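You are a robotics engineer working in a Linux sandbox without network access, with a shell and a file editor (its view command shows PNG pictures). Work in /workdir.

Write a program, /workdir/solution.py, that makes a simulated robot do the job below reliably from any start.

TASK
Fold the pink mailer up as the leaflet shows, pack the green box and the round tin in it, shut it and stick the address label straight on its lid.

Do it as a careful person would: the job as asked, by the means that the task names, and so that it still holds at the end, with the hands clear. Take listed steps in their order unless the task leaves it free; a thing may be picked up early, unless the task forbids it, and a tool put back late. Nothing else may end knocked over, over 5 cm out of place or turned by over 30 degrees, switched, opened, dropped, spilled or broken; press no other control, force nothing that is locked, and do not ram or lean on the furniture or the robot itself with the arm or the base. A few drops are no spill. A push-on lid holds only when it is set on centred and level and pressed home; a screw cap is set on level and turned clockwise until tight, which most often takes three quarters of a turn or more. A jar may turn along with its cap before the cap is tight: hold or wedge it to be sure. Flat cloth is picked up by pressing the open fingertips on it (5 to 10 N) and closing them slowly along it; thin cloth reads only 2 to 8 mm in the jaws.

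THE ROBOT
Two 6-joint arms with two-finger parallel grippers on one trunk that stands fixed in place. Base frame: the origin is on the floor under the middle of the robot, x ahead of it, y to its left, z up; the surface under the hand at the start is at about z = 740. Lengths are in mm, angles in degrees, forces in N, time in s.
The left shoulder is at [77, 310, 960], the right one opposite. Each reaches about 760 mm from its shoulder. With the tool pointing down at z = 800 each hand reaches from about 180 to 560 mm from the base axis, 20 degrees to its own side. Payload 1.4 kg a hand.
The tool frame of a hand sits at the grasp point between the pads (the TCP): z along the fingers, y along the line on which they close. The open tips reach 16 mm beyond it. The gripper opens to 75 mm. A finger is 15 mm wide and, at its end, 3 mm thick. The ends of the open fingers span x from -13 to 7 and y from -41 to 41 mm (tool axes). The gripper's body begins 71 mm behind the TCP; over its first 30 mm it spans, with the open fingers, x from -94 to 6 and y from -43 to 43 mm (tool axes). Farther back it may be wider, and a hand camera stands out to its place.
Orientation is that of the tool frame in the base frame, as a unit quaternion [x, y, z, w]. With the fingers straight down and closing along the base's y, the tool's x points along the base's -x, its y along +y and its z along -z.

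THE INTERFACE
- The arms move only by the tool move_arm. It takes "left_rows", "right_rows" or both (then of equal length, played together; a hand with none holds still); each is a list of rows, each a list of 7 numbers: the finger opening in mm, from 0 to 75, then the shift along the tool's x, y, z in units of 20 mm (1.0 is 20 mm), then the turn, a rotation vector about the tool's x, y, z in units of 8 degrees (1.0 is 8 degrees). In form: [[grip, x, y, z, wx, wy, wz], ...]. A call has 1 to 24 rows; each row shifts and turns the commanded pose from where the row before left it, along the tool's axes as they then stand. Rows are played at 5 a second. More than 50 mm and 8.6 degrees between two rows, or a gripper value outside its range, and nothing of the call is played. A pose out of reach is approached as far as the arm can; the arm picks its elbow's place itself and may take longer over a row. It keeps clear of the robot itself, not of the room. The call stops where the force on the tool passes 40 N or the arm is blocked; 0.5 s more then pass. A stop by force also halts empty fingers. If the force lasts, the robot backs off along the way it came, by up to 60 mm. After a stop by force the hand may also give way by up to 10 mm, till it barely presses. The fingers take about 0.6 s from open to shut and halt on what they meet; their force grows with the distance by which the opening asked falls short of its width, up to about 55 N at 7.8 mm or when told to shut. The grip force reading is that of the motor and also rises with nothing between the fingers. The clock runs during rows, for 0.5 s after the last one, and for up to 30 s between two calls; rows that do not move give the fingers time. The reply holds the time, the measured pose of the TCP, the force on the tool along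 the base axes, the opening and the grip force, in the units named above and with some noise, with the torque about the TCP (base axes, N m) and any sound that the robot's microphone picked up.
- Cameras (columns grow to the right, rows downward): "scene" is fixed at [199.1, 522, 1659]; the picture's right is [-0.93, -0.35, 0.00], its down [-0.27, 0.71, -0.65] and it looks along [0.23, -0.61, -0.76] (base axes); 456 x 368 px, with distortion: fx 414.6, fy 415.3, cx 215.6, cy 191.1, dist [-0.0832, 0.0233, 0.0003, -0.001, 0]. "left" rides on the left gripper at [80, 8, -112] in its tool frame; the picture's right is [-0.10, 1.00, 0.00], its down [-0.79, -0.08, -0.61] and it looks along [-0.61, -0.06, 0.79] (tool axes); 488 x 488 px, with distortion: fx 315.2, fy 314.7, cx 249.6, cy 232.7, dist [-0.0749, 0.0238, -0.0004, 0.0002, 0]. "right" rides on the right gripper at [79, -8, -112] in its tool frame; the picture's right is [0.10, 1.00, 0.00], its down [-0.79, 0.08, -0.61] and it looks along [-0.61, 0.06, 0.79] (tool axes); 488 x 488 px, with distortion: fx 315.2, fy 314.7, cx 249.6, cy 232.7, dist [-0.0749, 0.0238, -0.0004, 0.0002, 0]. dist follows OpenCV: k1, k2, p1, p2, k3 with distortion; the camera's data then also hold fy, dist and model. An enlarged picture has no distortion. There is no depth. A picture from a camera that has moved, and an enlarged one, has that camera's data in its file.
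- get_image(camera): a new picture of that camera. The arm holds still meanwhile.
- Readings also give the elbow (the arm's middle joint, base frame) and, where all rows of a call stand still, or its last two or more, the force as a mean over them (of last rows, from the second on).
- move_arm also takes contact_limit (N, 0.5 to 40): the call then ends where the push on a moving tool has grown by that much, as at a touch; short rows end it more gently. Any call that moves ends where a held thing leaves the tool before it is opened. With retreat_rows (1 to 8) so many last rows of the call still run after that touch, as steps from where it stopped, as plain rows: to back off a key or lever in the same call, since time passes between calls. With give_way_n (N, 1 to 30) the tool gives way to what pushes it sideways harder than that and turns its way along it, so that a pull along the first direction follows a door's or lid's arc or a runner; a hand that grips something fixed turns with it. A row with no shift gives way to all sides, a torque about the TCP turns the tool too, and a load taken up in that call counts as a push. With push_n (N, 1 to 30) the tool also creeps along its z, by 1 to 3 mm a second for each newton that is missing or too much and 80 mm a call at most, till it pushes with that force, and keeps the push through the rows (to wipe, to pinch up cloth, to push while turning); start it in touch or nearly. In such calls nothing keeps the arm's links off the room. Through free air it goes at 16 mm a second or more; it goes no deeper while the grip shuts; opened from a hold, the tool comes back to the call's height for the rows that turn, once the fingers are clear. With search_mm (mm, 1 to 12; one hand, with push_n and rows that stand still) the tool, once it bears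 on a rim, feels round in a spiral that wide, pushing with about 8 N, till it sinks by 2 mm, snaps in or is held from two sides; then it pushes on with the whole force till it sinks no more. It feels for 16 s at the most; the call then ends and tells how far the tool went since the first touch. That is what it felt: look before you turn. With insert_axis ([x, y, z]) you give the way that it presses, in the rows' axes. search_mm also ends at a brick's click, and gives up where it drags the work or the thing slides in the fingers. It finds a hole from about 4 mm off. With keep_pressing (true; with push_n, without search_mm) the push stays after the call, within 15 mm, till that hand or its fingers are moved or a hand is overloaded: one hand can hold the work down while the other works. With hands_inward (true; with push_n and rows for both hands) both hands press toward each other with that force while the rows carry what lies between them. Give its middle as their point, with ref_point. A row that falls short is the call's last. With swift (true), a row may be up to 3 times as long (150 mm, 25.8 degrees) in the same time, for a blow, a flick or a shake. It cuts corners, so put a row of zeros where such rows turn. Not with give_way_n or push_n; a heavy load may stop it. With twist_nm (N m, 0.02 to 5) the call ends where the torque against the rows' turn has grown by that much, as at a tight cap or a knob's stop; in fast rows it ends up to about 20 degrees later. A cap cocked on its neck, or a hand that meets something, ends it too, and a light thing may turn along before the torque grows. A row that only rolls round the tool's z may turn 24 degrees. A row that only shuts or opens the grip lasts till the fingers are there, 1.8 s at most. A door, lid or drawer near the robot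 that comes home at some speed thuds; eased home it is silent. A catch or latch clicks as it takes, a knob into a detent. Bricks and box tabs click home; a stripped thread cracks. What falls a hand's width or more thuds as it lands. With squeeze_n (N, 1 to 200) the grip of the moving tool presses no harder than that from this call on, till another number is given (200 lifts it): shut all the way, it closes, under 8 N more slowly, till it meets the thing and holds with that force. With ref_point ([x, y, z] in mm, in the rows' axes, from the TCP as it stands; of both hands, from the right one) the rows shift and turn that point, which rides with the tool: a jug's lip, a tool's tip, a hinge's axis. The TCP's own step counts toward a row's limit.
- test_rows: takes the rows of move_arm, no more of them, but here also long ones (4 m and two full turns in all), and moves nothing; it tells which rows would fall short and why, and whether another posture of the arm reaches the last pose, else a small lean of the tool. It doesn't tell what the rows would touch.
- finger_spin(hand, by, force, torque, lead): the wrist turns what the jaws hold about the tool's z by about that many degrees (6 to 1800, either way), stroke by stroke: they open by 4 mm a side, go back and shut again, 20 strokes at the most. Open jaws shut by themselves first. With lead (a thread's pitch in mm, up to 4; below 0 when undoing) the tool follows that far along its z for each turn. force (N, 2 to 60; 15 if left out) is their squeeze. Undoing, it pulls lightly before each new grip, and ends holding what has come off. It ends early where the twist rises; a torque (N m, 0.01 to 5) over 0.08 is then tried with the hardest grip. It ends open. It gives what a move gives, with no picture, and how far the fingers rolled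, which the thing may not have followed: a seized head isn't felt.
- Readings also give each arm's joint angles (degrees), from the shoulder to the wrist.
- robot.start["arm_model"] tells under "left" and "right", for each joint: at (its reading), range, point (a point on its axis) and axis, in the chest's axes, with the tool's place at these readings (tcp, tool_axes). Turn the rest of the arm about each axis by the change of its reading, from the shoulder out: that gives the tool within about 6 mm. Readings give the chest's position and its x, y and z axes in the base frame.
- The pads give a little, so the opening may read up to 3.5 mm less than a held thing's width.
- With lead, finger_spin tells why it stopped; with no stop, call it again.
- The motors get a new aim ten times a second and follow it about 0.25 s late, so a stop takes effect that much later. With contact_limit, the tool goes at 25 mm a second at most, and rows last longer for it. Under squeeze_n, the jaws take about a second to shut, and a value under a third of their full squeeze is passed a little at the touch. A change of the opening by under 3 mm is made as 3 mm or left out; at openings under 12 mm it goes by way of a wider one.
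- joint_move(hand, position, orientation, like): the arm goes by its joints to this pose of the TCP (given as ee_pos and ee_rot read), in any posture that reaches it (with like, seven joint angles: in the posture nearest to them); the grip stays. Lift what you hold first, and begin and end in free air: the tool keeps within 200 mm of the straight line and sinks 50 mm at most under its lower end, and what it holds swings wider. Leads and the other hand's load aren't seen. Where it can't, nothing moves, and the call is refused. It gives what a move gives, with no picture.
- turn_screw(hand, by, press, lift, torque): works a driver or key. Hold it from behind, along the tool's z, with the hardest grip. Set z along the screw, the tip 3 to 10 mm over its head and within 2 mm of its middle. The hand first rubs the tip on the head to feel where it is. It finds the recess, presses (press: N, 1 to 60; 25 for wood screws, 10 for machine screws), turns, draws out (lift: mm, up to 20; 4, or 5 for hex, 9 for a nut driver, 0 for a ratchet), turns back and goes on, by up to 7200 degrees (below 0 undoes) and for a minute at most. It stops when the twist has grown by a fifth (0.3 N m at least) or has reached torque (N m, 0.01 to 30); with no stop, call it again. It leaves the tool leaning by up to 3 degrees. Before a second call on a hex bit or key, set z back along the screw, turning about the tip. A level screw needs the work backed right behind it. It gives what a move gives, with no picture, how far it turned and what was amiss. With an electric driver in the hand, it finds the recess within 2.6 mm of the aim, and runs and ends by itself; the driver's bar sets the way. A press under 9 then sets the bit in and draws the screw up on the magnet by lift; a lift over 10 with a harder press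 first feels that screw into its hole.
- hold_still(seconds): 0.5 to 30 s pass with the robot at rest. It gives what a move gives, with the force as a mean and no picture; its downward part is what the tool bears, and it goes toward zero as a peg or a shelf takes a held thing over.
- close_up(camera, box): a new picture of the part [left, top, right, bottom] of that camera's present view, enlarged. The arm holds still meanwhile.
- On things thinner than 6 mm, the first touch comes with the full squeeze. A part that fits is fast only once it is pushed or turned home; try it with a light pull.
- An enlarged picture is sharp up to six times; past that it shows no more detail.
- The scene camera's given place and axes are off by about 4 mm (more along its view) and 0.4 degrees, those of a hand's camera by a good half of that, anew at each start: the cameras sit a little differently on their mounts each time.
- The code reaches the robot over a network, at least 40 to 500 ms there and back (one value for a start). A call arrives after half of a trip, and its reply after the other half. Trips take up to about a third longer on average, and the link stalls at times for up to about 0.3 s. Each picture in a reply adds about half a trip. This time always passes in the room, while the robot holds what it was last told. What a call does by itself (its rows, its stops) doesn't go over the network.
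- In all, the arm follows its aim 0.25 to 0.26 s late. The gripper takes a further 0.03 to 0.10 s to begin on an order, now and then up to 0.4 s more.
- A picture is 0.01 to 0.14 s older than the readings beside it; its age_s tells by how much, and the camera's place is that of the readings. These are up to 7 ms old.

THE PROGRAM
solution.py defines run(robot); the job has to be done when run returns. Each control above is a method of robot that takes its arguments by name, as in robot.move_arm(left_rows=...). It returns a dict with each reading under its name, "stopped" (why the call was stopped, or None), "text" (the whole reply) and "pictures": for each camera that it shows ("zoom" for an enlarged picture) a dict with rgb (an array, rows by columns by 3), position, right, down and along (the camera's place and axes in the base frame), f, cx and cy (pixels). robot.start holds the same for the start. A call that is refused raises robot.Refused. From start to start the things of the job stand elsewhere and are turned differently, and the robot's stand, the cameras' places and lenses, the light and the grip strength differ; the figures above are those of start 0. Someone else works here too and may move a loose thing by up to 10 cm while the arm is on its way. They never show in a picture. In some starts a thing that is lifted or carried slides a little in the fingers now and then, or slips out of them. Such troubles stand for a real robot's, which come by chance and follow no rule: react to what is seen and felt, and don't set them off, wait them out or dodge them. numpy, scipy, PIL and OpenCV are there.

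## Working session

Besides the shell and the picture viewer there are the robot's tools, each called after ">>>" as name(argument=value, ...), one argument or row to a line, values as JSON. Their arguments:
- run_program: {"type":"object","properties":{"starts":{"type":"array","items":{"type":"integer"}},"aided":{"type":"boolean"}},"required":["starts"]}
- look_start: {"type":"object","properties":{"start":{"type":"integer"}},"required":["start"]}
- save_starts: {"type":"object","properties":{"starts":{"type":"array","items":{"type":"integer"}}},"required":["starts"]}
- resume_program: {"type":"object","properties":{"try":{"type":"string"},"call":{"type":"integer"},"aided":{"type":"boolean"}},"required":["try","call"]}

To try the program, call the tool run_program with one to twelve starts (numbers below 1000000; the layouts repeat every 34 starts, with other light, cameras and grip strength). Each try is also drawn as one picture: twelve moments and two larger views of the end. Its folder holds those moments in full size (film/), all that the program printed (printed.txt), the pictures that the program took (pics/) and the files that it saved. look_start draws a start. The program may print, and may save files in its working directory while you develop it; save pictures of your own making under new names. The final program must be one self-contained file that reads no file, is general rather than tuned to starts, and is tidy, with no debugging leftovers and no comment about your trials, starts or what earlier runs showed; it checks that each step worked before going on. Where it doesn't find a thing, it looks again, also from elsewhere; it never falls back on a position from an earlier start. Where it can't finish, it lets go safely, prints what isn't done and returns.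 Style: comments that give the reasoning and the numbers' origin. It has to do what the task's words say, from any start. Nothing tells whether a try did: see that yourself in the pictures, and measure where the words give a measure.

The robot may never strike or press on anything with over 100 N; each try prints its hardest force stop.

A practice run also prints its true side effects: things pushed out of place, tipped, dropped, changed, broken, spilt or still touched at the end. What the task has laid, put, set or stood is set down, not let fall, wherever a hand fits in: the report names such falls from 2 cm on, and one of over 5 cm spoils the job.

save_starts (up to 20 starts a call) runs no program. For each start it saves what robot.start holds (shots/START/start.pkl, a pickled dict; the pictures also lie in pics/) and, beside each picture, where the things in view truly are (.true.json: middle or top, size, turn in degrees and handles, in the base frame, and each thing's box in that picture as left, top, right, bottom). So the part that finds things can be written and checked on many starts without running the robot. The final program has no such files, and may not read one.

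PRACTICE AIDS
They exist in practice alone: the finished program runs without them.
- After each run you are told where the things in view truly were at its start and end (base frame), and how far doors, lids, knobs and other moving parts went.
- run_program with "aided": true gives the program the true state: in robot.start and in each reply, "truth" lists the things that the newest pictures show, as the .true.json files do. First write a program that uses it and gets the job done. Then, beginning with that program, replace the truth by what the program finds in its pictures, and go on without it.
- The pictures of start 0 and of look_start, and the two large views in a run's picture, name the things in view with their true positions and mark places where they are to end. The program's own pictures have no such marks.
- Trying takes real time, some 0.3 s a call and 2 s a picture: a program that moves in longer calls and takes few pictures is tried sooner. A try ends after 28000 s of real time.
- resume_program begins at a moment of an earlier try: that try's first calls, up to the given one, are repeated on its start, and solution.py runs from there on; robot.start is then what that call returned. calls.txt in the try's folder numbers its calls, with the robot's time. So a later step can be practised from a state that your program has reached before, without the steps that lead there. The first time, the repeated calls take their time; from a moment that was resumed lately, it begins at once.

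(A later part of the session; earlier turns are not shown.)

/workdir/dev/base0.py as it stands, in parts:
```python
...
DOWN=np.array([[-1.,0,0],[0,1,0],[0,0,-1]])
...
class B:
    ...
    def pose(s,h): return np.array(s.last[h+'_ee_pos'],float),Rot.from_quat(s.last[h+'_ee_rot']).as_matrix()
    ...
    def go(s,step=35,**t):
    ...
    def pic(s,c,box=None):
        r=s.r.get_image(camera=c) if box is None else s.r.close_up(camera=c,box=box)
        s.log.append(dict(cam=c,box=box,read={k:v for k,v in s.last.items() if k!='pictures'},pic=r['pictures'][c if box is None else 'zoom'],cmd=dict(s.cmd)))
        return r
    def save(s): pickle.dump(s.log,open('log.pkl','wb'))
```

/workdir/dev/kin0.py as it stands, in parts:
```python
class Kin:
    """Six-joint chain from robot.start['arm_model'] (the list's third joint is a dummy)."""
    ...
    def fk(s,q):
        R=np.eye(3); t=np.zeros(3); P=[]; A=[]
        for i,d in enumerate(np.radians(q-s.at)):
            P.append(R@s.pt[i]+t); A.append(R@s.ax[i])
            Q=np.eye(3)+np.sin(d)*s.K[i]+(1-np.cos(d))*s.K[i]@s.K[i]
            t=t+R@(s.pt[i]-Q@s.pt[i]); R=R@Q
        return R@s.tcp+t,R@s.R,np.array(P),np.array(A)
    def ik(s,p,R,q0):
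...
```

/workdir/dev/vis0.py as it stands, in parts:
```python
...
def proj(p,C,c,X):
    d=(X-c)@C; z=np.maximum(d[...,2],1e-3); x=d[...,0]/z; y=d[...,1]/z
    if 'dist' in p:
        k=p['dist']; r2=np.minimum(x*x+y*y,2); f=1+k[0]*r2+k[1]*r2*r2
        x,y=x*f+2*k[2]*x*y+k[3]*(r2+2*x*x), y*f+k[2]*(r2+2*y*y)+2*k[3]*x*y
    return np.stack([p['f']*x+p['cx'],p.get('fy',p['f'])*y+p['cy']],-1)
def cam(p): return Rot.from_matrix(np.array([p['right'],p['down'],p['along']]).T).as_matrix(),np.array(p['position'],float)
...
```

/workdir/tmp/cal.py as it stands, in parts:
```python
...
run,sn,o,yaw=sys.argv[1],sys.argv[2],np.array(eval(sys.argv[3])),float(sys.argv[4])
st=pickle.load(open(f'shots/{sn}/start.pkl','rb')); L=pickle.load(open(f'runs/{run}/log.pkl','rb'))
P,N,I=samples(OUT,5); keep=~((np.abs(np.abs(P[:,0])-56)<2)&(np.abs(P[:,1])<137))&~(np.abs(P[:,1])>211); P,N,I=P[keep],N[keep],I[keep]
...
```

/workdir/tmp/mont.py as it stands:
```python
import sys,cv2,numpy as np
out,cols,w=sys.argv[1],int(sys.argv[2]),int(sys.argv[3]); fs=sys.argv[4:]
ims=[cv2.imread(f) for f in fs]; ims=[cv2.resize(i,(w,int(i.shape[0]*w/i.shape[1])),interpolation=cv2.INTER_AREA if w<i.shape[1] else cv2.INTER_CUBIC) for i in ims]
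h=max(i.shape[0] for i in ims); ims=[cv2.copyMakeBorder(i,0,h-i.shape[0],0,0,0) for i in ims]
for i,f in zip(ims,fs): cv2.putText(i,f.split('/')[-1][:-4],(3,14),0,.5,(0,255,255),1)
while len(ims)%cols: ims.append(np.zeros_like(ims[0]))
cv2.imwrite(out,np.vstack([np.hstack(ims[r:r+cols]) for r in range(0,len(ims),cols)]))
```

```bash
cd /workdir; cat > tmp/fit.py <<'E'
import sys
for f in('base0','kin0','vis0'): exec(open(f'dev/{f}.py').read())
np.set_printoptions(precision=2)
def grav(P,A,p,R):
    # lumped masses: upper arm, forearm, wrist, gripper
    pts=[(1,(P[1]+P[2])/2,1.3),(2,(P[2]+P[3])/2,1.0),(3,(P[3]+P[4])/2,.45),(4,P[5],.4),(5,p+R@[-38,0,-100],.7)]
    t=np.zeros(6)
    for i in range(6):
        for j,x,m in pts:
            if j>=i: t[i]+=A[i]@np.cross((x-P[i])/1000,[0,0,-9.81*m])
    return t
for sn in('14','5'):
  st=pickle.load(open(f'shots/{sn}/start.pkl','rb')); res=pickle.load(open(f'tmp/res{sn}.pkl','rb'))
  for h in('right','left'):
    k=Kin(st,h); D=[r for r in res if r['h']==h and r['n']>60 and r['e']<.3]
    prev=None
    for r in D:
        q=np.array(r['read'][h+'_joint angles'])[Kin.USED]; p,R,P,A=k.fk(q); r['q']=q; r['tau']=grav(P,A,p,R); r['fk']=(p,R)
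        r['dir']=np.zeros(6) if prev is None else np.sign(q-prev); prev=q
        r['W']=np.linalg.cholesky(np.linalg.inv(r['cov']+np.diag([.05]*3+[.2]*3)**2)).T
    def err(x,r,opt):
        d=x[:6].copy()
        if 'c' in opt: d+=x[12:18]*r['tau']
        if 'b' in opt: d+=x[18:24]*np.tanh(r['tau']/.05)
        if 'd' in opt: d+=x[30:36]*r['dir']
        if 's' in opt: d+=x[36:42]*np.sin(np.radians(r['q']))+x[42:48]*np.cos(np.radians(r['q']))
        p,R,_,_=k.fk(r['q']+d); p0,R0=r['fk']
        C=R@Rot.from_rotvec(x[6:9],degrees=True).as_matrix()@R0.T@r['C0']; c=p+R@(R0.T@(r['c0']-p0)+x[9:12])
        if 'B' in opt:
            Q=Rot.from_rotvec(x[24:27],degrees=True).as_matrix(); C=Q@C; c=Q@(c-k.pt[0])+k.pt[0]+x[27:30]
        return np.r_[np.degrees(Rot.from_matrix(r['C']@C.T).as_rotvec()),r['c']-c]
    sd=np.r_[[3]*6,[.3]*3,[2]*3,[.5]*6,[.5]*6,[.5]*3,[3]*3,[.5]*6,[1]*12]
    for opt in('','c','cb','cB','cbB','cbBd','cbBds'):
        s=least_squares(lambda x:np.r_[np.concatenate([r['W']@err(x,r,opt) for r in D]),x/sd],np.zeros(48),loss='soft_l1')
        E=np.array([err(s.x,r,opt) for r in D]); print(sn,h,len(D),opt.ljust(6),'rms',np.sqrt((E**2).mean(0)),'%.0f'%s.cost)
        if opt=='cbBd': print('   off',s.x[:6],'mount',s.x[6:12],'\n   comp',s.x[12:18],'back',s.x[18:24],'\n   base',s.x[24:30],'dir',s.x[30:36])
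E
python3 tmp/fit.py
```

```text
14 right 21        rms [0.28 0.23 0.23 0.95 0.97 0.59] 261
14 right 21 c      rms [0.22 0.19 0.23 0.86 0.97 0.55] 213
14 right 21 cb     rms [0.21 0.18 0.22 0.87 1.01 0.53] 206
14 right 21 cB     rms [0.11 0.17 0.16 0.81 0.53 0.28] 125
14 right 21 cbB    rms [0.1  0.17 0.15 0.81 0.52 0.29] 112
14 right 21 cbBd   rms [0.08 0.15 0.1  0.72 0.51 0.32] 69
   off [ 0.27  0.52  0.12  0.13  0.71 -2.83] mount [ 0.01 -0.11 -0.03 -0.3  -0.05  1.08] 
   comp [-0.    0.06 -0.05  0.37  0.25 -0.  ] back [ 0.    0.01  0.    0.17  0.13 -0.01] 
   base [-0.   -1.17  0.01  1.59  1.64 -2.73] dir [-0.13 -0.05 -0.    0.02 -0.04 -0.04]
14 right 21 cbBds  rms [0.08 0.15 0.08 0.71 0.46 0.33] 65
14 left 21        rms [0.18 0.27 0.18 1.4  0.89 1.4 ] 248
14 left 21 c      rms [0.15 0.23 0.18 1.41 1.02 0.94] 193
14 left 21 cb     rms [0.15 0.24 0.18 1.39 0.92 0.97] 175
14 left 21 cB     rms [0.11 0.13 0.12 0.64 0.59 0.56] 103
14 left 21 cbB    rms [0.11 0.13 0.12 0.63 0.52 0.57] 88
14 left 21 cbBd   rms [0.1  0.12 0.09 0.59 0.53 0.55] 76
   off [-0.77 -0.09  0.33 -1.3  -2.17  1.44] mount [ 0.3   0.05  0.04 -2.28 -1.58  1.34] 
   comp [-0.    0.05  0.06  0.2   0.23  0.01] back [ 0.   -0.    0.01  0.12  0.12  0.16] 
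   base [ 0.18 -0.69  0.02 -2.08  2.7   1.67] dir [-0.02 -0.01  0.01 -0.04  0.   -0.08]
14 left 21 cbBds  rms [0.1  0.11 0.09 0.57 0.56 0.49] 70
5 right 22        rms [0.46 0.5  0.27 1.55 3.42 1.63] 573
5 right 22 c      rms [0.52 0.32 0.28 1.67 3.32 1.76] 547
5 right 22 cb     rms [0.49 0.33 0.26 1.66 3.28 1.67] 539
5 right 22 cB     rms [0.09 0.16 0.17 0.83 0.56 0.35] 135
5 right 22 cbB    rms [0.07 0.14 0.17 0.86 0.53 0.33] 124
5 right 22 cbBd   rms [0.07 0.14 0.09 0.76 0.5  0.33] 80
   off [-0.93  0.    0.55  1.36 -4.74  1.94] mount [-0.05  0.02  0.11 -1.04 -2.17 -2.9 ] 
   comp [-0.    0.04 -0.02  0.13  0.28 -0.02] back [ 0.    0.    0.01  0.13  0.07 -0.37] 
   base [-0.36 -0.39 -0.02 10.01 -9.52 -0.79] dir [-0.14 -0.04 -0.01 -0.05 -0.06 -0.04]
5 right 22 cbBds  rms [0.06 0.13 0.09 0.75 0.5  0.31] 76
5 left 21        rms [0.32 0.49 0.26 1.81 3.93 2.51] 641
5 left 21 c      rms [0.53 0.36 0.31 1.49 3.59 2.4 ] 561
5 left 21 cb     rms [0.54 0.38 0.25 1.51 3.58 2.29] 553
5 left 21 cB     rms [0.11 0.14 0.13 0.71 0.91 0.79] 173
5 left 21 cbB    rms [0.13 0.14 0.14 0.69 0.9  0.8 ] 169
5 left 21 cbBd   rms [0.14 0.14 0.12 0.69 0.72 0.73] 147
   off [-0.19  0.73 -0.79  4.28 -0.48 -2.99] mount [-0.18  0.14  0.08  2.12 -1.41 -0.21] 
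   comp [-0.    0.    0.27  0.45  0.08 -0.  ] back [ 0.    0.02 -0.02  0.    0.17 -0.02] 
   base [ 0.2  -1.1   0.01 21.19 -0.37 -3.92] dir [-0.08 -0.   -0.04 -0.08 -0.05 -0.06]
5 left 21 cbBds  rms [0.12 0.14 0.08 0.67 0.7  0.67] 125
```

```bash
cd /workdir; cat dev/base0.py dev/kin0.py dev/vis0.py > solution.py; cat >> solution.py <<'E'
def run(robot):
    import io,contextlib
    with contextlib.redirect_stdout(io.StringIO()):
        b=B(robot); sc=robot.start['pictures']['scene']; C,c=cam(sc)
        b.go(left=([260,400,980],DOWN,75))
        k=Kin(robot.start,'right'); p=np.array([380,-120,900.])
        d=c-p; d/=np.linalg.norm(d)
        for ax,sg in((1,1),(0,1),(0,-1),(1,-1)):
            best=None
            for a in range(0,360,15):
                e=np.cross(d,[0,0,1]); e/=np.linalg.norm(e); z=Rot.from_rotvec(d*np.radians(a)).apply(e)
                R=np.array([sg*d,np.cross(z,sg*d),z]).T if ax==0 else np.array([np.cross(sg*d,z),sg*d,z]).T
                if z[2]>0.01: continue
                q,mg=k.ik(p,R,[20,20,100,40,90,0])
                if best is None or mg>best[0]: best=(mg,R,q)
            if best[0]<3: continue
            R=best[1]
            try: b.last=robot.joint_move(hand='right',position=p.tolist(),orientation=Rot.from_matrix(R).as_quat().tolist())
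            except robot.Refused as e: continue
            b.cmd['right']=b.pose('right')
            for g in(75,0):
                b.last=robot.move_arm(right_rows=[[g,0,0,0,0,0,0]]*3)
                for off,w in(([-30,0,-110],115),([-20,0,-35],45)):
                    m=proj(sc,C,c,p+R@off); b.pic('scene',[max(0,m[0]-w),max(0,m[1]-w*.82),min(455,m[0]+w),min(367,m[1]+w*.82)])
    b.save()
E
```

```text
(no output)
```

>>> run_program(
  starts=[5],
)

```text
start 5: the program ran to its end; ended at 18 s after 22 calls; force stops 0; side effects: none; picture: runs/006_start5/film.png
truly, at the start (base frame, mm): pink mailer middle [338.0, -79.0, 741.0], turned -88.0 degrees; green box middle [502.0, 187.0, 749.0], turned -137.0 degrees; pink mailer inside top [342.0, -79.0, 743.0], turned -88.0 degrees; round tin middle [325.0, 218.0, 748.0], turned -100.0 degrees; address label middle [443.0, -295.0, 815.0], turned -103.0 degrees; pink mailer left front ear middle [252.0, 26.0, 741.0], turned to -0.0 degrees (shut 90.0, open 0.0); pink mailer left wall top middle [332.0, 70.0, 741.0], turned to 0.0 degrees (shut 90.0, open 0.0); pink mailer left inner wall middle [331.0, 102.0, 741.0], turned to 0.0 degrees (shut 90.0, open 0.0); pink mailer left outer wall middle [333.0, 38.0, 741.0], turned to -0.0 degrees (shut 90.0, open 0.0); pink mailer right front ear middle [260.0, -191.0, 741.0], turned to -0.0 degrees (shut 90.0, open 0.0); pink mailer right outer wall middle [342.0, -197.0, 741.0], turned to -0.0 degrees (shut 90.0, open 0.0); pink mailer front wall middle [255.0, -82.0, 741.0], turned to 0.0 degrees (shut 90.0, open 0.0); pink mailer right wall top middle [343.0, -229.0, 741.0], turned to 0.0 degrees (shut 90.0, open 0.0); pink mailer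 left back ear middle [415.0, 32.0, 741.0], turned to 0.0 degrees (shut 90.0, open 0.0); pink mailer right inner wall middle [344.0, -261.0, 741.0], turned to 0.0 degrees (shut 90.0, open 0.0); pink mailer right back ear middle [423.0, -185.0, 741.0], turned to 0.0 degrees (shut 90.0, open 0.0)
truly, at the end (base frame, mm): pink mailer middle [338.0, -79.0, 741.0], turned -88.0 degrees; green box middle [502.0, 187.0, 749.0], turned -137.0 degrees; pink mailer inside top [342.0, -79.0, 743.0], turned -88.0 degrees; round tin middle [325.0, 218.0, 748.0], turned -100.0 degrees; address label middle [443.0, -295.0, 815.0], turned -103.0 degrees; pink mailer back wall middle [421.0, -76.0, 741.0], turned to -0.0 degrees (shut 90.0, open 0.0); pink mailer right back ear middle [423.0, -185.0, 741.0], turned to 0.0 degrees (shut 90.0, open 0.0); pink mailer right outer wall middle [342.0, -197.0, 741.0], turned to -0.0 degrees (shut 90.0, open 0.0); pink mailer right wall top middle [343.0, -229.0, 741.0], turned to 0.0 degrees (shut 90.0, open 0.0); pink mailer front wall middle [255.0, -82.0, 741.0], turned to 0.0 degrees (shut 90.0, open 0.0); pink mailer right front ear middle [260.0, -191.0, 741.0], turned to -0.0 degrees (shut 90.0, open 0.0); pink mailer right inner wall middle [344.0, -261.0, 741.0], turned to 0.0 degrees (shut 90.0, open 0.0); pink mailer right lid wing middle [506.0, -171.0, 741.0], turned to 0.0 degrees (shut 90.0, open 0.0); pink mailer lid middle [502.0, -73.0, 741.0], turned to -0.0 degrees (shut 90.0, open 0.0); pink mailer left back ear middle [415.0, 32.0, 741.0], turned to 0.0 degrees (shut 90.0, open 0.0); pink mailer left outer wall middle [333.0, 38.0, 741.0], turned to -0.0 degrees (shut 90.0, open 0.0)
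truly, parts that move: pink mailer left front ear turns from 90 (shut) to 0 (open) degrees: -0 at the start, -0 to -0 on the way, -0 at the end; pink mailer left wall top turns from 90 (shut) to 0 (open) degrees: 0 at the start, 0 to 0 on the way, 0 at the end; pink mailer left inner wall turns from 90 (shut) to 0 (open) degrees: 0 at the start, 0 to 0 on the way, 0 at the end; pink mailer left outer wall turns from 90 (shut) to 0 (open) degrees: -0 at the start, -0 to -0 on the way, -0 at the end; pink mailer right front ear turns from 90 (shut) to 0 (open) degrees: -0 at the start, -0 to -0 on the way, -0 at the end; pink mailer right outer wall turns from 90 (shut) to 0 (open) degrees: -0 at the start, -0 to -0 on the way, -0 at the end; pink mailer front wall turns from 90 (shut) to 0 (open) degrees: 0 at the start, 0 to 0 on the way, 0 at the end; pink mailer right wall top turns from 90 (shut) to 0 (open) degrees: 0 at the start, 0 to 0 on the way, 0 at the end
```

```bash
cd /workdir; cat > tmp/t.py <<'E'
for f in('base0','kin0','vis0'): exec(open(f'dev/{f}.py').read())
st=pickle.load(open('shots/5/start.pkl','rb')); L=pickle.load(open('runs/006_start5/log.pkl','rb')); k=Kin(st,'right'); print(len(L))
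outs=[]
for l in L[::2]:
    q=np.array(l['read']['right_joint angles'])[Kin.USED]+[-.93,0,.55,1.36+.3,-4.74,1.94]; p,R,_,_=k.fk(q)
    Q=Rot.from_rotvec([-.36,-.39,0],degrees=True).as_matrix(); R=Q@R; p=Q@(p-k.pt[0])+k.pt[0]+[10,-9.5,-.8]
    C,c=cam(l['pic']); d=R.T@(c-p); ax=0 if abs(d[1])>abs(d[0]) else 1; print(d)
    S=2.; A,Z=np.meshgrid(np.arange(-125,105,1/S),np.arange(-260,30,1/S)); X=np.zeros(A.shape+(3,)); X[...,ax]=A; X[...,2]=Z
    m=proj(l['pic'],C,c,X@R.T+p).astype('f4'); im=cv2.remap(l['pic']['rgb'],m[...,0],m[...,1],cv2.INTER_CUBIC)
    im=(255*(im/255.)**.55).astype('u1')
    for a in range(-120,101,20): cv2.line(im,(int((a+125)*S),0),(int((a+125)*S),600),(0,160,255) if a==0 else (90,200,90),1)
    for a in range(-240,21,20): cv2.line(im,(0,int((a+260)*S)),(600,int((a+260)*S)),(0,160,255) if a==0 else (90,200,90),1)
    outs.append(im)
while len(outs)%4: outs.append(0*im)
cv2.imwrite('tmp/a.png',np.vstack([np.hstack(outs[i:i+4]) for i in range(0,len(outs),4)])[...,::-1])
E
python3 tmp/t.py; python3 tmp/mont.py tmp/b.png 4 456 $(ls runs/006_start5/pics/*zoom.png | sed -n '2~2p')
```

```text
12
[782.  -18.2 -21.2]
[782.3 -16.6 -22.3]
[-792.     6.3  -64.8]
[-791.8    5.7  -65.2]
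[ -16.1 -785.3  -28.9]
[ -18.6 -784.8  -28. ]
```

View /workdir/tmp/a.png

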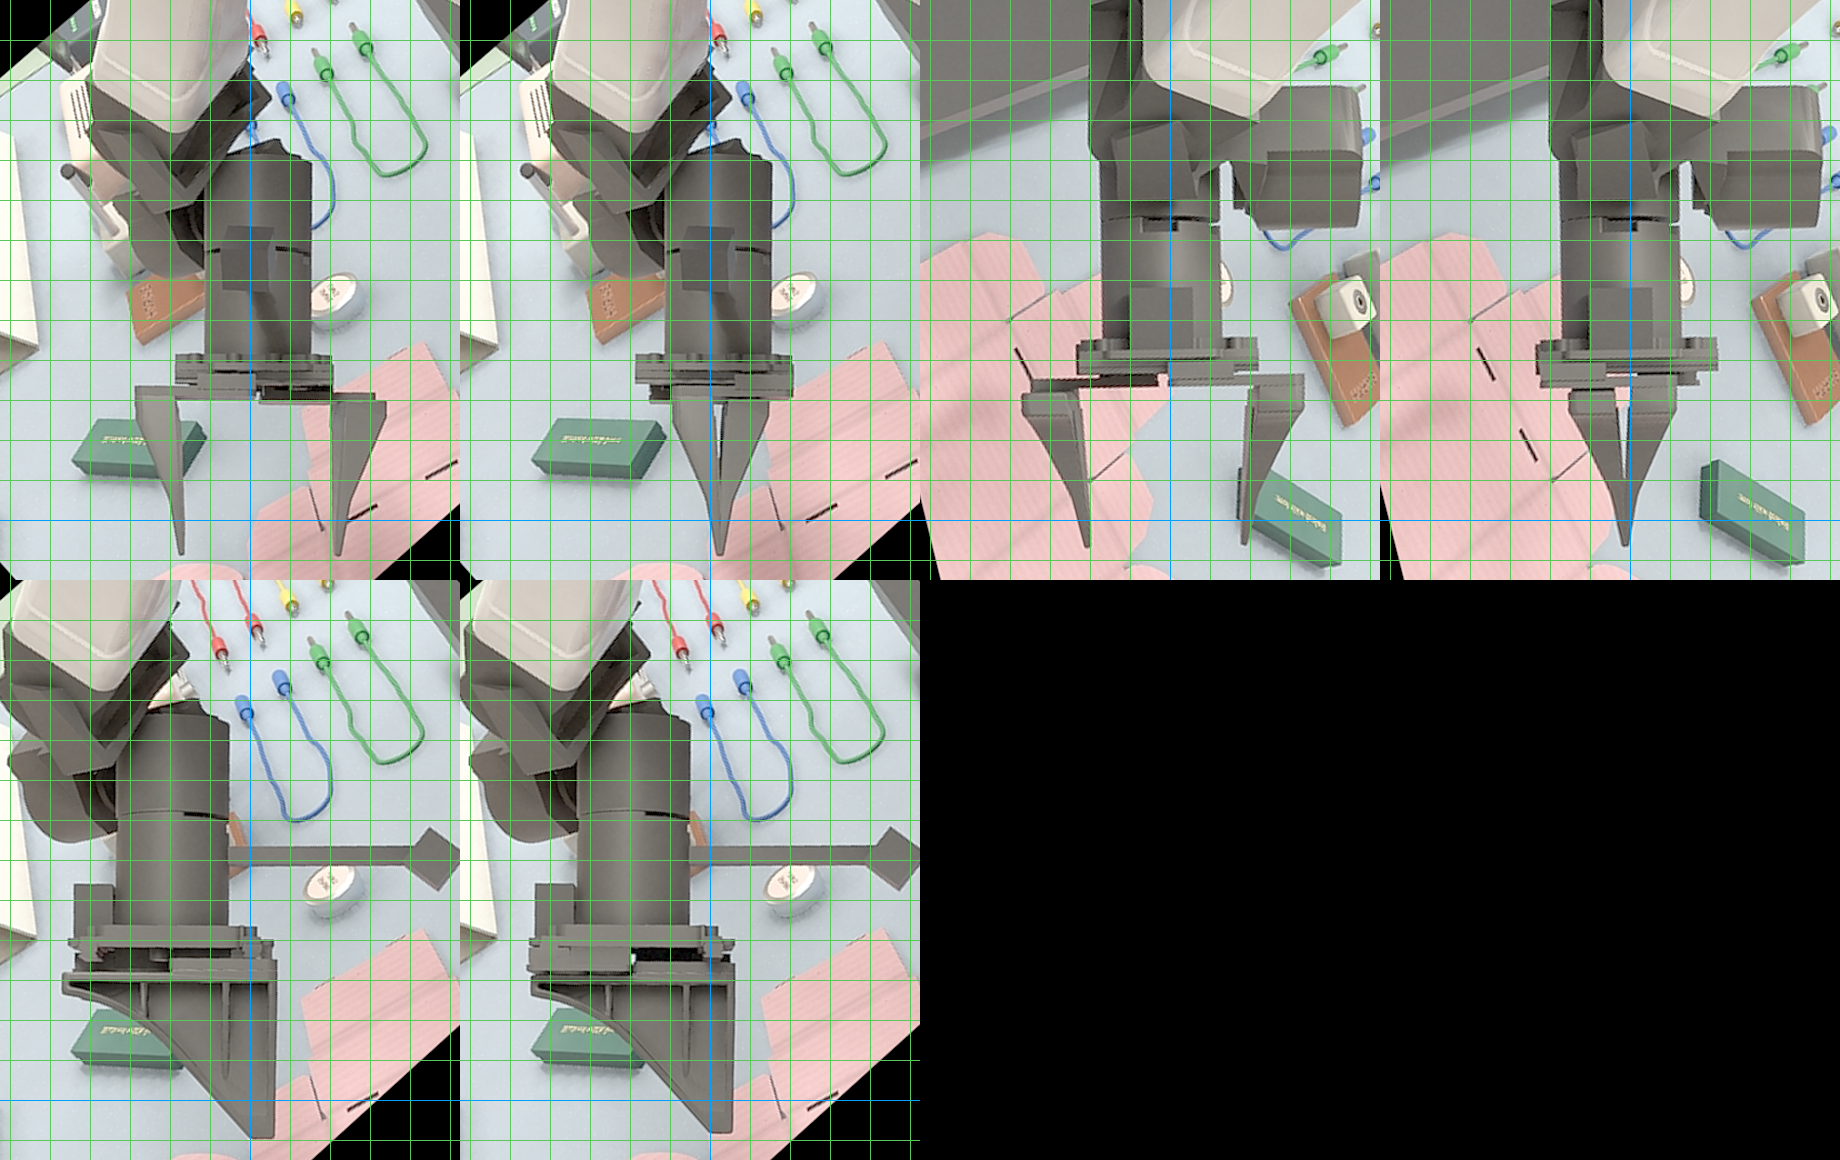

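View /workdir/tmp/b.png

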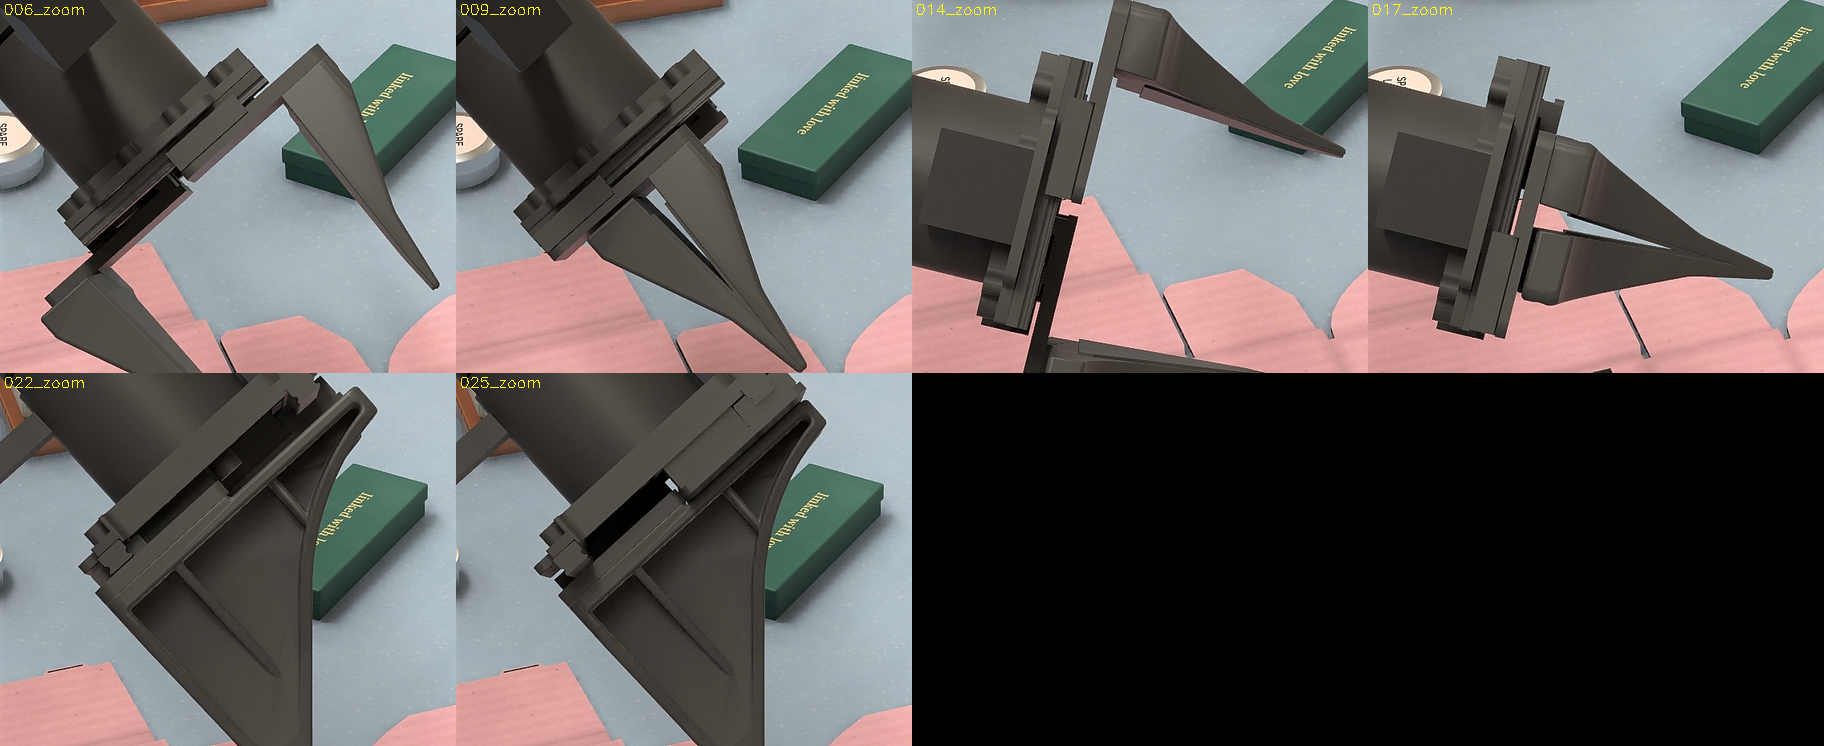

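```bash
cd /workdir; cat > tmp/t.py <<'E'
for f in('base0','kin0','vis0'): exec(open(f'dev/{f}.py').read())
np.set_printoptions(precision=2)
src=open('tmp/fit.py').read(); exec(src[src.index('def grav'):src.index('for sn in')])
for sn,run in(('14','005_start14'),('5','005_start5')):
  st=pickle.load(open(f'shots/{sn}/start.pkl','rb')); L=pickle.load(open(f'runs/{run}/log.pkl','rb'))
  for h in('right','left'):
    k=Kin(st,h); E=[];S=[];T=[];prev=None
    for l in L:
        if l['cam']!=h: continue
        q=np.array(l['read'][h+'_joint angles'])[Kin.USED]; p,R=l['cmd'][h]; qc,_=k.ik(p,R,q)
        if prev is not None:
            p0,R0=prev; w=Rot.from_matrix(R.T@R0).as_rotvec(); qb,_=k.ik(p+(p0-p)*.12,R@Rot.from_rotvec(w*.12).as_matrix(),qc)
            a,b,P,A=k.fk(q); E.append(q-qc); S.append(np.clip((qc-qb)/.4,-1,1)); T.append(grav(P,A,a,b))
        prev=(p,R)
    E,S,T=map(np.array,(E,S,T)); out=[]
    for j in range(6):
        A=np.c_[np.ones(len(E)),S[:,j],T[:,j]-T[:,j].mean()]; c=np.linalg.lstsq(A,E[:,j],rcond=1e-3)[0]; out.append([*c,np.std(E[:,j]-A@c),np.std(E[:,j])])
    print(sn,h,'rows: const, dir, tau, resid, raw'); print(np.array(out).T)
E
python3 tmp/t.py
```

```text
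14 right rows: const, dir, tau, resid, raw
[[ 0.01 -0.2   0.22 -0.04  0.02 -0.07]
 [-0.14 -0.2  -0.36 -0.19 -0.19 -0.15]
 [ 0.   -0.05  0.07  0.11 -0.26 -4.95]
 [ 0.15  0.29  0.31  0.3   0.1   0.16]
 [ 0.2   0.42  0.48  0.37  0.2   0.22]]
14 left rows: const, dir, tau, resid, raw
[[ 0.1  -0.16  0.13  0.11  0.01 -0.1 ]
 [-0.06 -0.29 -0.3  -0.32 -0.31 -0.12]
 [ 0.   -0.03 -0.08  0.03 -0.01  2.4 ]
 [ 0.2   0.22  0.36  0.34  0.12  0.2 ]
 [ 0.21  0.38  0.47  0.47  0.32  0.24]]
5 right rows: const, dir, tau, resid, raw
[[ 0.13  0.17 -0.11  0.08  0.11  0.09]
 [-0.17 -0.31 -0.18 -0.21 -0.14 -0.18]
 [ 0.   -0.01  0.12 -0.    0.2  -1.26]
 [ 0.14  0.13  0.16  0.2   0.14  0.17]
 [ 0.21  0.34  0.24  0.29  0.2   0.24]]
5 left rows: const, dir, tau, resid, raw
[[ 0.05 -0.23  0.51 -0.3  -0.05  0.11]
 [-0.08  0.05  0.    0.05 -0.25 -0.24]
 [ 0.   -0.46  1.73  0.88 -0.34  3.85]
 [ 0.11  0.68  1.59  1.06  0.15  0.11]
 [ 0.13  0.94  1.65  1.09  0.28  0.26]]
```

```bash
cd /workdir; cat > dev/a_core.py <<'E'
import cv2
import numpy as np
from scipy.ndimage import map_coordinates
from scipy.optimize import least_squares
from scipy.spatial.transform import Rotation

SIDES = ("left", "right")
UP = np.array([0.0, 0.0, 1.0])
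DOWN = np.diag([-1.0, 1.0, -1.0])  # fingers straight down, closing along y
TIP = 16.0  # the fingertips reach this far beyond the TCP


class Failed(Exception):
    """A step that cannot be finished; the text says what is left undone."""


def vec(*x):
    return np.array(x, float)


def unit(v):
    v = np.asarray(v, float)
    return v / np.linalg.norm(v, axis=-1, keepdims=True)


def cross(a, b):
    a, b = np.asarray(a, float), np.asarray(b, float)
    return a[..., [1, 2, 0]] * b[..., [2, 0, 1]] - a[..., [2, 0, 1]] * b[..., [1, 2, 0]]


def turn(rotvec):
    """Rotation matrix of a rotation vector in degrees."""
    return cv2.Rodrigues(np.radians(np.asarray(rotvec, float)))[0]


def turn_of(R):
    return Rotation.from_matrix(R).as_rotvec(degrees=True)


def rx(a):
    return turn([a, 0, 0])


def ry(a):
    return turn([0, a, 0])


def rz(a):
    return turn([0, 0, a])


def sind(a):
    return np.sin(np.radians(a))


def cosd(a):
    return np.cos(np.radians(a))


def axes(z, x):
    """Tool orientation with the fingers along z and the camera's side as near to x as can be."""
    z = unit(z)
    x = unit(np.asarray(x, float) - np.dot(x, z) * z)
    return np.array([x, cross(z, x), z]).T


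def blend(a, b, f):
    """The pose (point, orientation) that lies the share f of the way from a to b."""
    return a[0] + (b[0] - a[0]) * f, a[1] @ turn(turn_of(a[1].T @ b[1]) * f)


class Arm:
    """One arm's kinematics: as the motors read it, and as it truly stands."""

    USED = [0, 1, 3, 4, 5, 6]  # the third of the seven listed joints does not move
    # The errors that calibration finds, with the spread expected of each: joint zeros (degrees),
    # sag (degrees per N m of gravity), play towards the side that gravity pulls to (degrees),
    # the mount's tilt and shift, and the camera's turn and shift on the gripper.
    SPREAD = np.r_[[1.5] * 3, [3.5] * 3, 0.01, 0.06, 0.1, 0.15, 0.15, 0.01, [0.03] * 3, [0.1] * 3,
                   0.4, 0.5, 0.1, [10.0] * 3, [0.25] * 3, [2.0] * 3]
    USUAL = np.r_[[0.0] * 6, 0.0, 0.03, 0.05, 0.25, 0.2, 0.0, [0.0] * 3, [0.1] * 3,
                  0.0, -0.7, 0.0, [0.0] * 9]

    def __init__(self, start, side):
        model, chest = start["arm_model"][side], np.array(start["chest position"], float)
        self.side = side
        self.at = np.array(model["at"])[self.USED]
        self.range = np.array(model["range"])[self.USED]
        self.points = np.array(model["point"])[self.USED] + chest
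        self.axes = unit(np.array(model["axis"])[self.USED])
        self.tcp = np.array(model["tcp"]) + chest
        self.tool = Rotation.from_matrix(np.array(model["tool_axes"]).T).as_matrix()
        self.errors = self.USUAL.copy()

    def chain(self, q):
        """TCP, tool axes, and each joint's point and axis at the joint readings q."""
        R, t, points, dirs = np.eye(3), np.zeros(3), [], []
        for point, axis, angle in zip(self.points, self.axes, q - self.at):
            points.append(R @ point + t)
            dirs.append(R @ axis)
            R = R @ turn(axis * angle)
            t = points[-1] - R @ point
        return R @ self.tcp + t, R @ self.tool, np.array(points), np.array(dirs)

    def gravity(self, q):
        """Joint torques (N m) of rough link masses; calibration scales them."""
        p, R, P, A = self.chain(q)
        at = np.array([P[0], (P[1] + P[2]) / 2, (P[2] + P[3]) / 2, (P[3] + P[4]) / 2, P[5],
                       p + R @ [-38, 0, -100]])
        weight = 9.81e-3 * vec(0, 1.3, 1.0, 0.45, 0.4, 0.7)
        lever = np.cumsum((at * weight[:, None])[::-1], 0)[::-1] - P * np.cumsum(weight[::-1])[::-1, None]
        return (A * cross(lever, -UP)).sum(1)

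    def real(self, q, errors=None, load=None):
        """Like chain, with the calibrated errors."""
        e = self.errors if errors is None else errors
        load = self.gravity(q) if load is None else load
        p, R, P, A = self.chain(q + e[:6] + e[6:12] * load + e[12:18] * np.tanh(load / 0.05))
        Q = turn(e[18:21])
        t = self.points[0] + e[21:24] - Q @ self.points[0]
        return Q @ p + t, Q @ R, P @ Q.T + t, A @ Q.T

    def solve(self, p, R, q, real=True):
        """Joint readings near q for this TCP pose, and their margin to the stops (< 0: no reach)."""
        for _ in range(40):
            p1, R1, P, A = self.real(q) if real else self.chain(q)
            miss = np.r_[p - p1, 200 * np.radians(turn_of(R @ R1.T))]
            if np.abs(miss).max() < 0.05:
                break
            J = np.vstack([cross(A, p1 - P).T, 200 * A.T])
            step = np.degrees(np.linalg.solve(J.T @ J + 25 * np.eye(6), J.T @ miss))
            q = q + step * min(1.0, 20 / np.abs(step).max())
        if np.abs(miss).max() > 0.5:
            return q, -np.abs(miss).max()
        return q, min((q - self.range[:, 0]).min(), (self.range[:, 1] - q).min())
E
cat > dev/b_move.py <<'E'


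def tip_of(p, R):
    return p + TIP * R[:, 2]


class Hands:
    """Moves both hands in true coordinates. A pose is (middle between the fingertips, tool axes)."""

    def __init__(self, robot):
        self.robot = robot
        self.reply = robot.start
        self.arm = {s: Arm(robot.start, s) for s in SIDES}
        self.grip = {s: float(robot.start[s + "_width"]) for s in SIDES}
        self.aim = {s: self.joints(s) for s in SIDES}  # the joint angles last asked for

    def joints(self, side):
        return np.array(self.reply[side + "_joint angles"])[Arm.USED]

    def pose(self, side):
        p, R = self.arm[side].real(self.joints(side))[:2]
        return tip_of(p, R), R

    def aimed(self, side):
        p, R = self.arm[side].real(self.aim[side])[:2]
        return tip_of(p, R), R

    def force(self, side):
        return np.array(self.reply[side + "_contact_force"], float)

    def width(self, side):
        return float(self.reply[side + "_width"])

    def anchor(self, side):
        """Rows are steps from the last command, which is unknown at first and after a stop;
        a joint move to where the hand stands makes it known again."""
        q = self.joints(side)
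        p, R = self.arm[side].chain(q)[:2]
        self.reply = self.robot.joint_move(hand=side, position=p.tolist(),
                                           orientation=Rotation.from_matrix(R).as_quat().tolist(),
                                           like=np.insert(q, 2, 0.0).tolist())
        self.aim[side] = q

    def track(self, side, way, speed):
        """Joint angles and opening for each row along a list of (tip, axes[, opening])."""
        arm, q, here, grip, out = self.arm[side], self.aim[side], self.aimed(side), self.grip[side], []
        for point in way:
            goal = (np.asarray(point[0], float), point[1])
            new_grip = point[2] if len(point) > 2 else grip
            angle = np.linalg.norm(turn_of(here[1].T @ goal[1]))
            n = int(np.ceil(max(np.linalg.norm(goal[0] - here[0]) / (0.2 * speed), angle / 7.5, 1) - 1e-3))
            for k in range(1, n + 1):
                p, R = blend(here, goal, k / n)
                q, margin = arm.solve(p - TIP * R[:, 2], R, q)
                if margin < 0.5:
                    raise Failed(f"the {side} arm cannot reach {np.round(p)} ({np.round(q)})")
                out.append((q, grip + (new_grip - grip) * k / n))
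            here, grip = goal, new_grip
        return out

    def play(self, tracks, **options):
        """Plays the tracks of one or both hands together. Returns why it was stopped, or None."""
        length = max(len(t) for t in tracks.values())
        tracks = {s: t + [t[-1]] * (length - len(t)) for s, t in tracks.items()}
        for first in range(0, length, 24):
            rows = {}
            for side, track in tracks.items():
                p0, R0 = self.arm[side].chain(self.aim[side])[:2]
                rows[side + "_rows"] = []
                for q, grip in track[first:first + 24]:
                    p, R = self.arm[side].chain(q)[:2]
                    rows[side + "_rows"].append([float(grip), *(R0.T @ (p - p0) / 20), *(turn_of(R0.T @ R) / 8)])
                    p0, R0 = p, R
                self.aim[side], self.grip[side] = q, float(grip)
            self.reply = self.robot.move_arm(**rows, **options)
            self.trace(tracks)
            if self.reply["stopped"]:
                why = self.reply["stopped"]
                for side in tracks:
                    self.aim[side] = self.joints(side)
                return why
        return None

    def move(self, speed=120, options=None, **ways):
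        return self.play({s: self.track(s, w, speed) for s, w in ways.items()}, **(options or {}))

    def trace(self, sides):
        pass
E
cat > dev/z_dev.py <<'E'


# ---------------------------------------------------------------- development aids
import pickle, os, json, sys, traceback
np.set_printoptions(precision=1, suppress=True, linewidth=220)
_log = open('log.txt', 'w', buffering=1)
def log(*a): print(*a, file=_log)
SHORT = {'front wall':'F','back wall':'B','lid':'lid','tuck flap':'tuck'}
for _s in ('left','right'):
    for _n,_k in (('front ear','fe'),('back ear','be'),('outer wall','o'),('wall top','t'),('inner wall','i'),('lid wing','w')): SHORT[f'{_s} {_n}'] = _s[0].upper()+_k
def truth_line(r):
    out = []
    for t in r.get('truth') or []:
        n = t['name']
        if n == 'pink mailer': out.insert(0, f"M{t['centre']} {t['yaw']+90} tilt {t['tilt']}")
        elif n[12:] in SHORT and n.startswith('pink') and abs(t['now']) > 0.6: out.append(f"{SHORT[n[12:]]}={t['now']:.0f}")
        elif n in ('green box','round tin','address label') and os.environ.get('ITEMS'): out.append(f"{n[:5]}{t['centre']} {t['yaw']} {t['tilt']}")
    return ' '.join(out)
class Counting:
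    def __init__(s, robot, n=0): s._r = robot; s.n = n; s.start = robot.start; s.Refused = robot.Refused; s.truth = None
    def __getattr__(s, k):
        f = getattr(s._r, k)
        def g(**kw):
            r = f(**kw); s.n += 1
            if r.get('truth'): s.truth = r['truth']
            for line in r['text'].split('\n'):
                if k in ('move_arm','joint_move','hold_still') and not line.startswith(('t:','left_','right_','left joints','right joints','chest')): log('    !', line[:230])
            return r
        return g
FRAME = [np.zeros(3), np.eye(3)]
def _trace(self, sides):
    o, M = FRAME
    for s in sides:
        p = self.pose(s)[0]; a = self.aimed(s)[0]
        log(f"#{self.robot.n} {self.reply['t']} {s[0].upper()} aim {M.T@(a-o)} d {M.T@(p-a)} F {M.T@self.force(s)} w {self.width(s)}", self.reply['stopped'] or '')
Hands.trace = _trace
def shot(h, centre=None, half=200, cam='scene', tag=''):
    sc = h.robot.start.get('pictures', {}).get('scene') or SCENE[0]
    if cam == 'scene':
        d = np.array([sc['right'], sc['down'], sc['along']]) @ ((FRAME[0] + [0,0,40] if centre is None else centre) - sc['position'])
        x, y, w = sc['cx'] + sc['f']*d[0]/d[2], sc['cy'] + sc['f']*d[1]/d[2], sc['f']*half/d[2]
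        r = h.robot.close_up(camera='scene', box=[max(0,x-w), max(0,y-w*.8), min(455,x+w), min(367,y+w*.8)]); p = r['pictures']['zoom']
    else:
        r = h.robot.get_image(camera=cam); p = r['pictures'][cam]
    cv2.imwrite(f'v{h.robot.n:03d}{tag}.png', p['rgb'][..., ::-1])
    log(f'#{h.robot.n} shot {tag}', truth_line(r))
    return r
SCENE = [None]
def cached(robot, n):
    h = Hands(Counting(robot)); c = pickle.load(open(f'/workdir/dev/cal{n}.pkl', 'rb'))
    for s in SIDES: h.arm[s].errors = c[s]
    FRAME[:] = c['frame']; SCENE[0] = robot.start['pictures']['scene']
    for s in SIDES: h.anchor(s)
    return h
def save(h, name, **extra):
    d = {k: v for k, v in h.__dict__.items() if k != 'robot'}
    d['arm'] = {s: a.__dict__ for s, a in h.arm.items()}
    pickle.dump(dict(h=d, frame=FRAME, scene=SCENE[0], n=h.robot.n, **extra), open(name + '.pkl', 'wb')); log('SAVED', name, 'call', h.robot.n)
def load(robot, path):
    c = pickle.load(open('/workdir/runs/' + path + '.pkl', 'rb')); h = Hands.__new__(Hands); h.__dict__.update(c['h']); h.robot = Counting(robot, c['n'])
    h.arm = {}
    for s in SIDES: h.arm[s] = Arm.__new__(Arm); h.arm[s].__dict__.update(c['h']['arm'][s])
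    FRAME[:] = c['frame']; SCENE[0] = c['scene']
    return h, c
def W(u, v, z): return FRAME[0] + FRAME[1] @ [u, v, z]
def A(z, x): return FRAME[1] @ axes(z, x)
E
cat > tmp/mkcal.py <<'E'
import pickle
exec(open('dev/a_core.py').read()); np.set_printoptions(precision=2,suppress=True,linewidth=200)
for sn,o,yaw in(('14',[321,-39.2,740],4.4),('5',[338,-79.3,740],2.2)):
  st=pickle.load(open(f'shots/{sn}/start.pkl','rb')); res=pickle.load(open(f'tmp/res{sn}.pkl','rb')); out={'frame':[np.array(o,float),rz(yaw)]}
  for h in SIDES:
    k=Arm(st,h); D=[r for r in res if r['h']==h and r['n']>60 and r['e']<.3]
    for r in D:
        r['q']=np.array(r['read'][h+'_joint angles'])[Arm.USED]; r['fk']=k.chain(r['q'])[:2]; r['tau']=k.gravity(r['q'])
        r['W']=np.linalg.cholesky(np.linalg.inv(r['cov']+np.diag([.1]*3+[.4]*3)**2)).T
    def err(x,r):
        p,R,_,_=k.real(r['q'],x,r['tau']); p0,R0=r['fk']
        C=R@turn(x[24:27])@R0.T@r['C0']; c=p+R@(R0.T@(r['c0']-p0)+x[27:30])
        return np.r_[turn_of(r['C']@C.T),r['c']-c]
    s=least_squares(lambda x:np.r_[np.concatenate([r['W']@err(x,r) for r in D]),(x-Arm.USUAL)/Arm.SPREAD],Arm.USUAL,loss='soft_l1')
    E=np.array([err(s.x,r) for r in D]); print(sn,h,np.sqrt((E**2).mean(0)),s.x[18:]); out[h]=s.x
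  pickle.dump(out,open(f'dev/cal{sn}.pkl','wb'))
E
python3 tmp/mkcal.py
cat > mk.sh <<'E'
#!/bin/bash
# usage: mk.sh  (experiment text on stdin)
cd /workdir; cat > dev/exp.py; cat dev/[a-y]_*.py dev/z_dev.py dev/exp.py > solution.py; python3 -m py_compile solution.py
E
chmod +x mk.sh; ./mk.sh <<'E'
def run(robot):
    h=cached(robot,5)
    RL=A([-.1,-.5,-.87],[1,0,0]) 
    RL=A([0,-.5,-.87],[-1,0,0])
    RR=A([.5,0,-.87],[0,-1,0])
    h.move(left=[(W(0,50,120),RL,0),(W(0,50,12),RL)],right=[(W(-125,-45,120),RR,0),(W(-122,-45,12),RR)])
    for z in(6,3,0,-3,-6,-10): h.move(left=[(W(0,50,z),RL)],right=[(W(-122,-45,max(z,-3)),RR)],speed=20)
    shot(h)
    for u in(-114,-110,-106): h.move(right=[(W(u,-45,-1),RR)],speed=20)
    for a in(10,20,30,45):
        h.move(right=[(W(-54-52*cosd(a),-45,52*sind(a)),RR)],speed=20); shot(h)
    save(h,'s1')
E
```

```text
14 left [0.1  0.13 0.12 0.64 0.52 0.55] [ 0.17 -0.75  0.   -1.89  2.6   1.88  0.31  0.04  0.03 -2.3  -1.59  1.52]
14 right [0.1  0.16 0.15 0.79 0.53 0.28] [ 0.02 -1.05  0.    2.14  2.   -1.56 -0.02 -0.11 -0.01 -0.11  0.03  1.11]
5 left [0.13 0.15 0.13 0.68 0.9  0.81] [ 0.23 -1.06  0.   21.51 -0.92 -4.44 -0.23  0.1   0.05  2.02 -1.4   0.05]
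5 right [0.07 0.14 0.16 0.83 0.52 0.33] [-0.29 -0.52 -0.   10.71 -8.84 -0.05 -0.02 -0.05  0.06 -0.68 -2.22 -2.4 ]
```

>>> run_program(
  starts=[5],
  aided=true,
)

```text
start 5: the program ran to its end; ended at 20 s after 21 calls; force stops 0; side effects: mo mailer is still touched; picture: runs/007_start5/film.png
truly, at the start (base frame, mm): pink mailer middle [338.0, -79.0, 741.0], turned -88.0 degrees; green box middle [502.0, 187.0, 749.0], turned -137.0 degrees; pink mailer inside top [342.0, -79.0, 743.0], turned -88.0 degrees; round tin middle [325.0, 218.0, 748.0], turned -100.0 degrees; address label middle [443.0, -295.0, 815.0], turned -103.0 degrees; pink mailer left front ear middle [252.0, 26.0, 741.0], turned to -0.0 degrees (shut 90.0, open 0.0); pink mailer left wall top middle [332.0, 70.0, 741.0], turned to 0.0 degrees (shut 90.0, open 0.0); pink mailer left inner wall middle [331.0, 102.0, 741.0], turned to 0.0 degrees (shut 90.0, open 0.0); pink mailer left outer wall middle [333.0, 38.0, 741.0], turned to -0.0 degrees (shut 90.0, open 0.0); pink mailer right front ear middle [260.0, -191.0, 741.0], turned to -0.0 degrees (shut 90.0, open 0.0); pink mailer right outer wall middle [342.0, -197.0, 741.0], turned to -0.0 degrees (shut 90.0, open 0.0); pink mailer front wall middle [255.0, -82.0, 741.0], turned to 0.0 degrees (shut 90.0, open 0.0); pink mailer right wall top middle [343.0, -229.0, 741.0], turned to 0.0 degrees (shut 90.0, open 0.0); pink mailer left back ear middle [415.0, 32.0, 741.0], turned to 0.0 degrees (shut 90.0, open 0.0); pink mailer right inner wall middle [344.0, -261.0, 741.0], turned to 0.0 degrees (shut 90.0, open 0.0); pink mailer right back ear middle [423.0, -185.0, 741.0], turned to 0.0 degrees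 (shut 90.0, open 0.0)
truly, at the end (base frame, mm): pink mailer middle [339.0, -83.0, 741.0], turned -88.0 degrees; green box middle [502.0, 187.0, 749.0], turned -137.0 degrees; pink mailer inside top [343.0, -82.0, 743.0], turned -88.0 degrees; round tin middle [325.0, 218.0, 748.0], turned -100.0 degrees; address label middle [443.0, -295.0, 815.0], turned -103.0 degrees; pink mailer left outer wall middle [334.0, 35.0, 741.0], turned to 0.0 degrees (shut 90.0, open 0.0); pink mailer left wall top middle [333.0, 67.0, 742.0], turned to -0.0 degrees (shut 90.0, open 0.0); pink mailer left back ear middle [416.0, 29.0, 742.0], turned to 0.0 degrees (shut 90.0, open 0.0); pink mailer left front ear middle [253.0, 23.0, 742.0], turned to 0.0 degrees (shut 90.0, open 0.0); pink mailer back wall middle [422.0, -79.0, 741.0], turned to 0.0 degrees (shut 90.0, open 0.0); pink mailer front wall middle [256.0, -86.0, 742.0], turned to 0.0 degrees (shut 90.0, open 0.0); pink mailer left inner wall middle [332.0, 99.0, 742.0], turned to -0.0 degrees (shut 90.0, open 0.0); pink mailer right front ear middle [261.0, -194.0, 742.0], turned to -0.0 degrees (shut 90.0, open 0.0); pink mailer left lid wing middle [500.0, 22.0, 742.0], turned to 0.0 degrees (shut 90.0, open 0.0); pink mailer lid middle [503.0, -76.0, 742.0], turned to 0.0 degrees (shut 90.0, open 0.0); pink mailer right outer wall middle [343.0, -200.0, 741.0], turned to 0.0 degrees (shut 90.0, open 0.0)
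truly, parts that move: pink mailer left front ear turns from 90 (shut) to 0 (open) degrees: -0 at the start, -0 to -0 on the way, 0 at the end; pink mailer left wall top turns from 90 (shut) to 0 (open) degrees: 0 at the start, 0 to 0 on the way, -0 at the end; pink mailer left inner wall turns from 90 (shut) to 0 (open) degrees: 0 at the start, 0 to 0 on the way, -0 at the end; pink mailer left outer wall turns from 90 (shut) to 0 (open) degrees: -0 at the start, -0 to -0 on the way, 0 at the end; pink mailer right front ear turns from 90 (shut) to 0 (open) degrees: -0 at the start, -0 to -0 on the way, -0 at the end; pink mailer right outer wall turns from 90 (shut) to 0 (open) degrees: -0 at the start, -0 to -0 on the way, 0 at the end; pink mailer front wall turns from 90 (shut) to 0 (open) degrees: 0 at the start, 0 to 0 on the way, 0 at the end; pink mailer right wall top turns from 90 (shut) to 0 (open) degrees: 0 at the start, 0 to 0 on the way, 0 at the end
```

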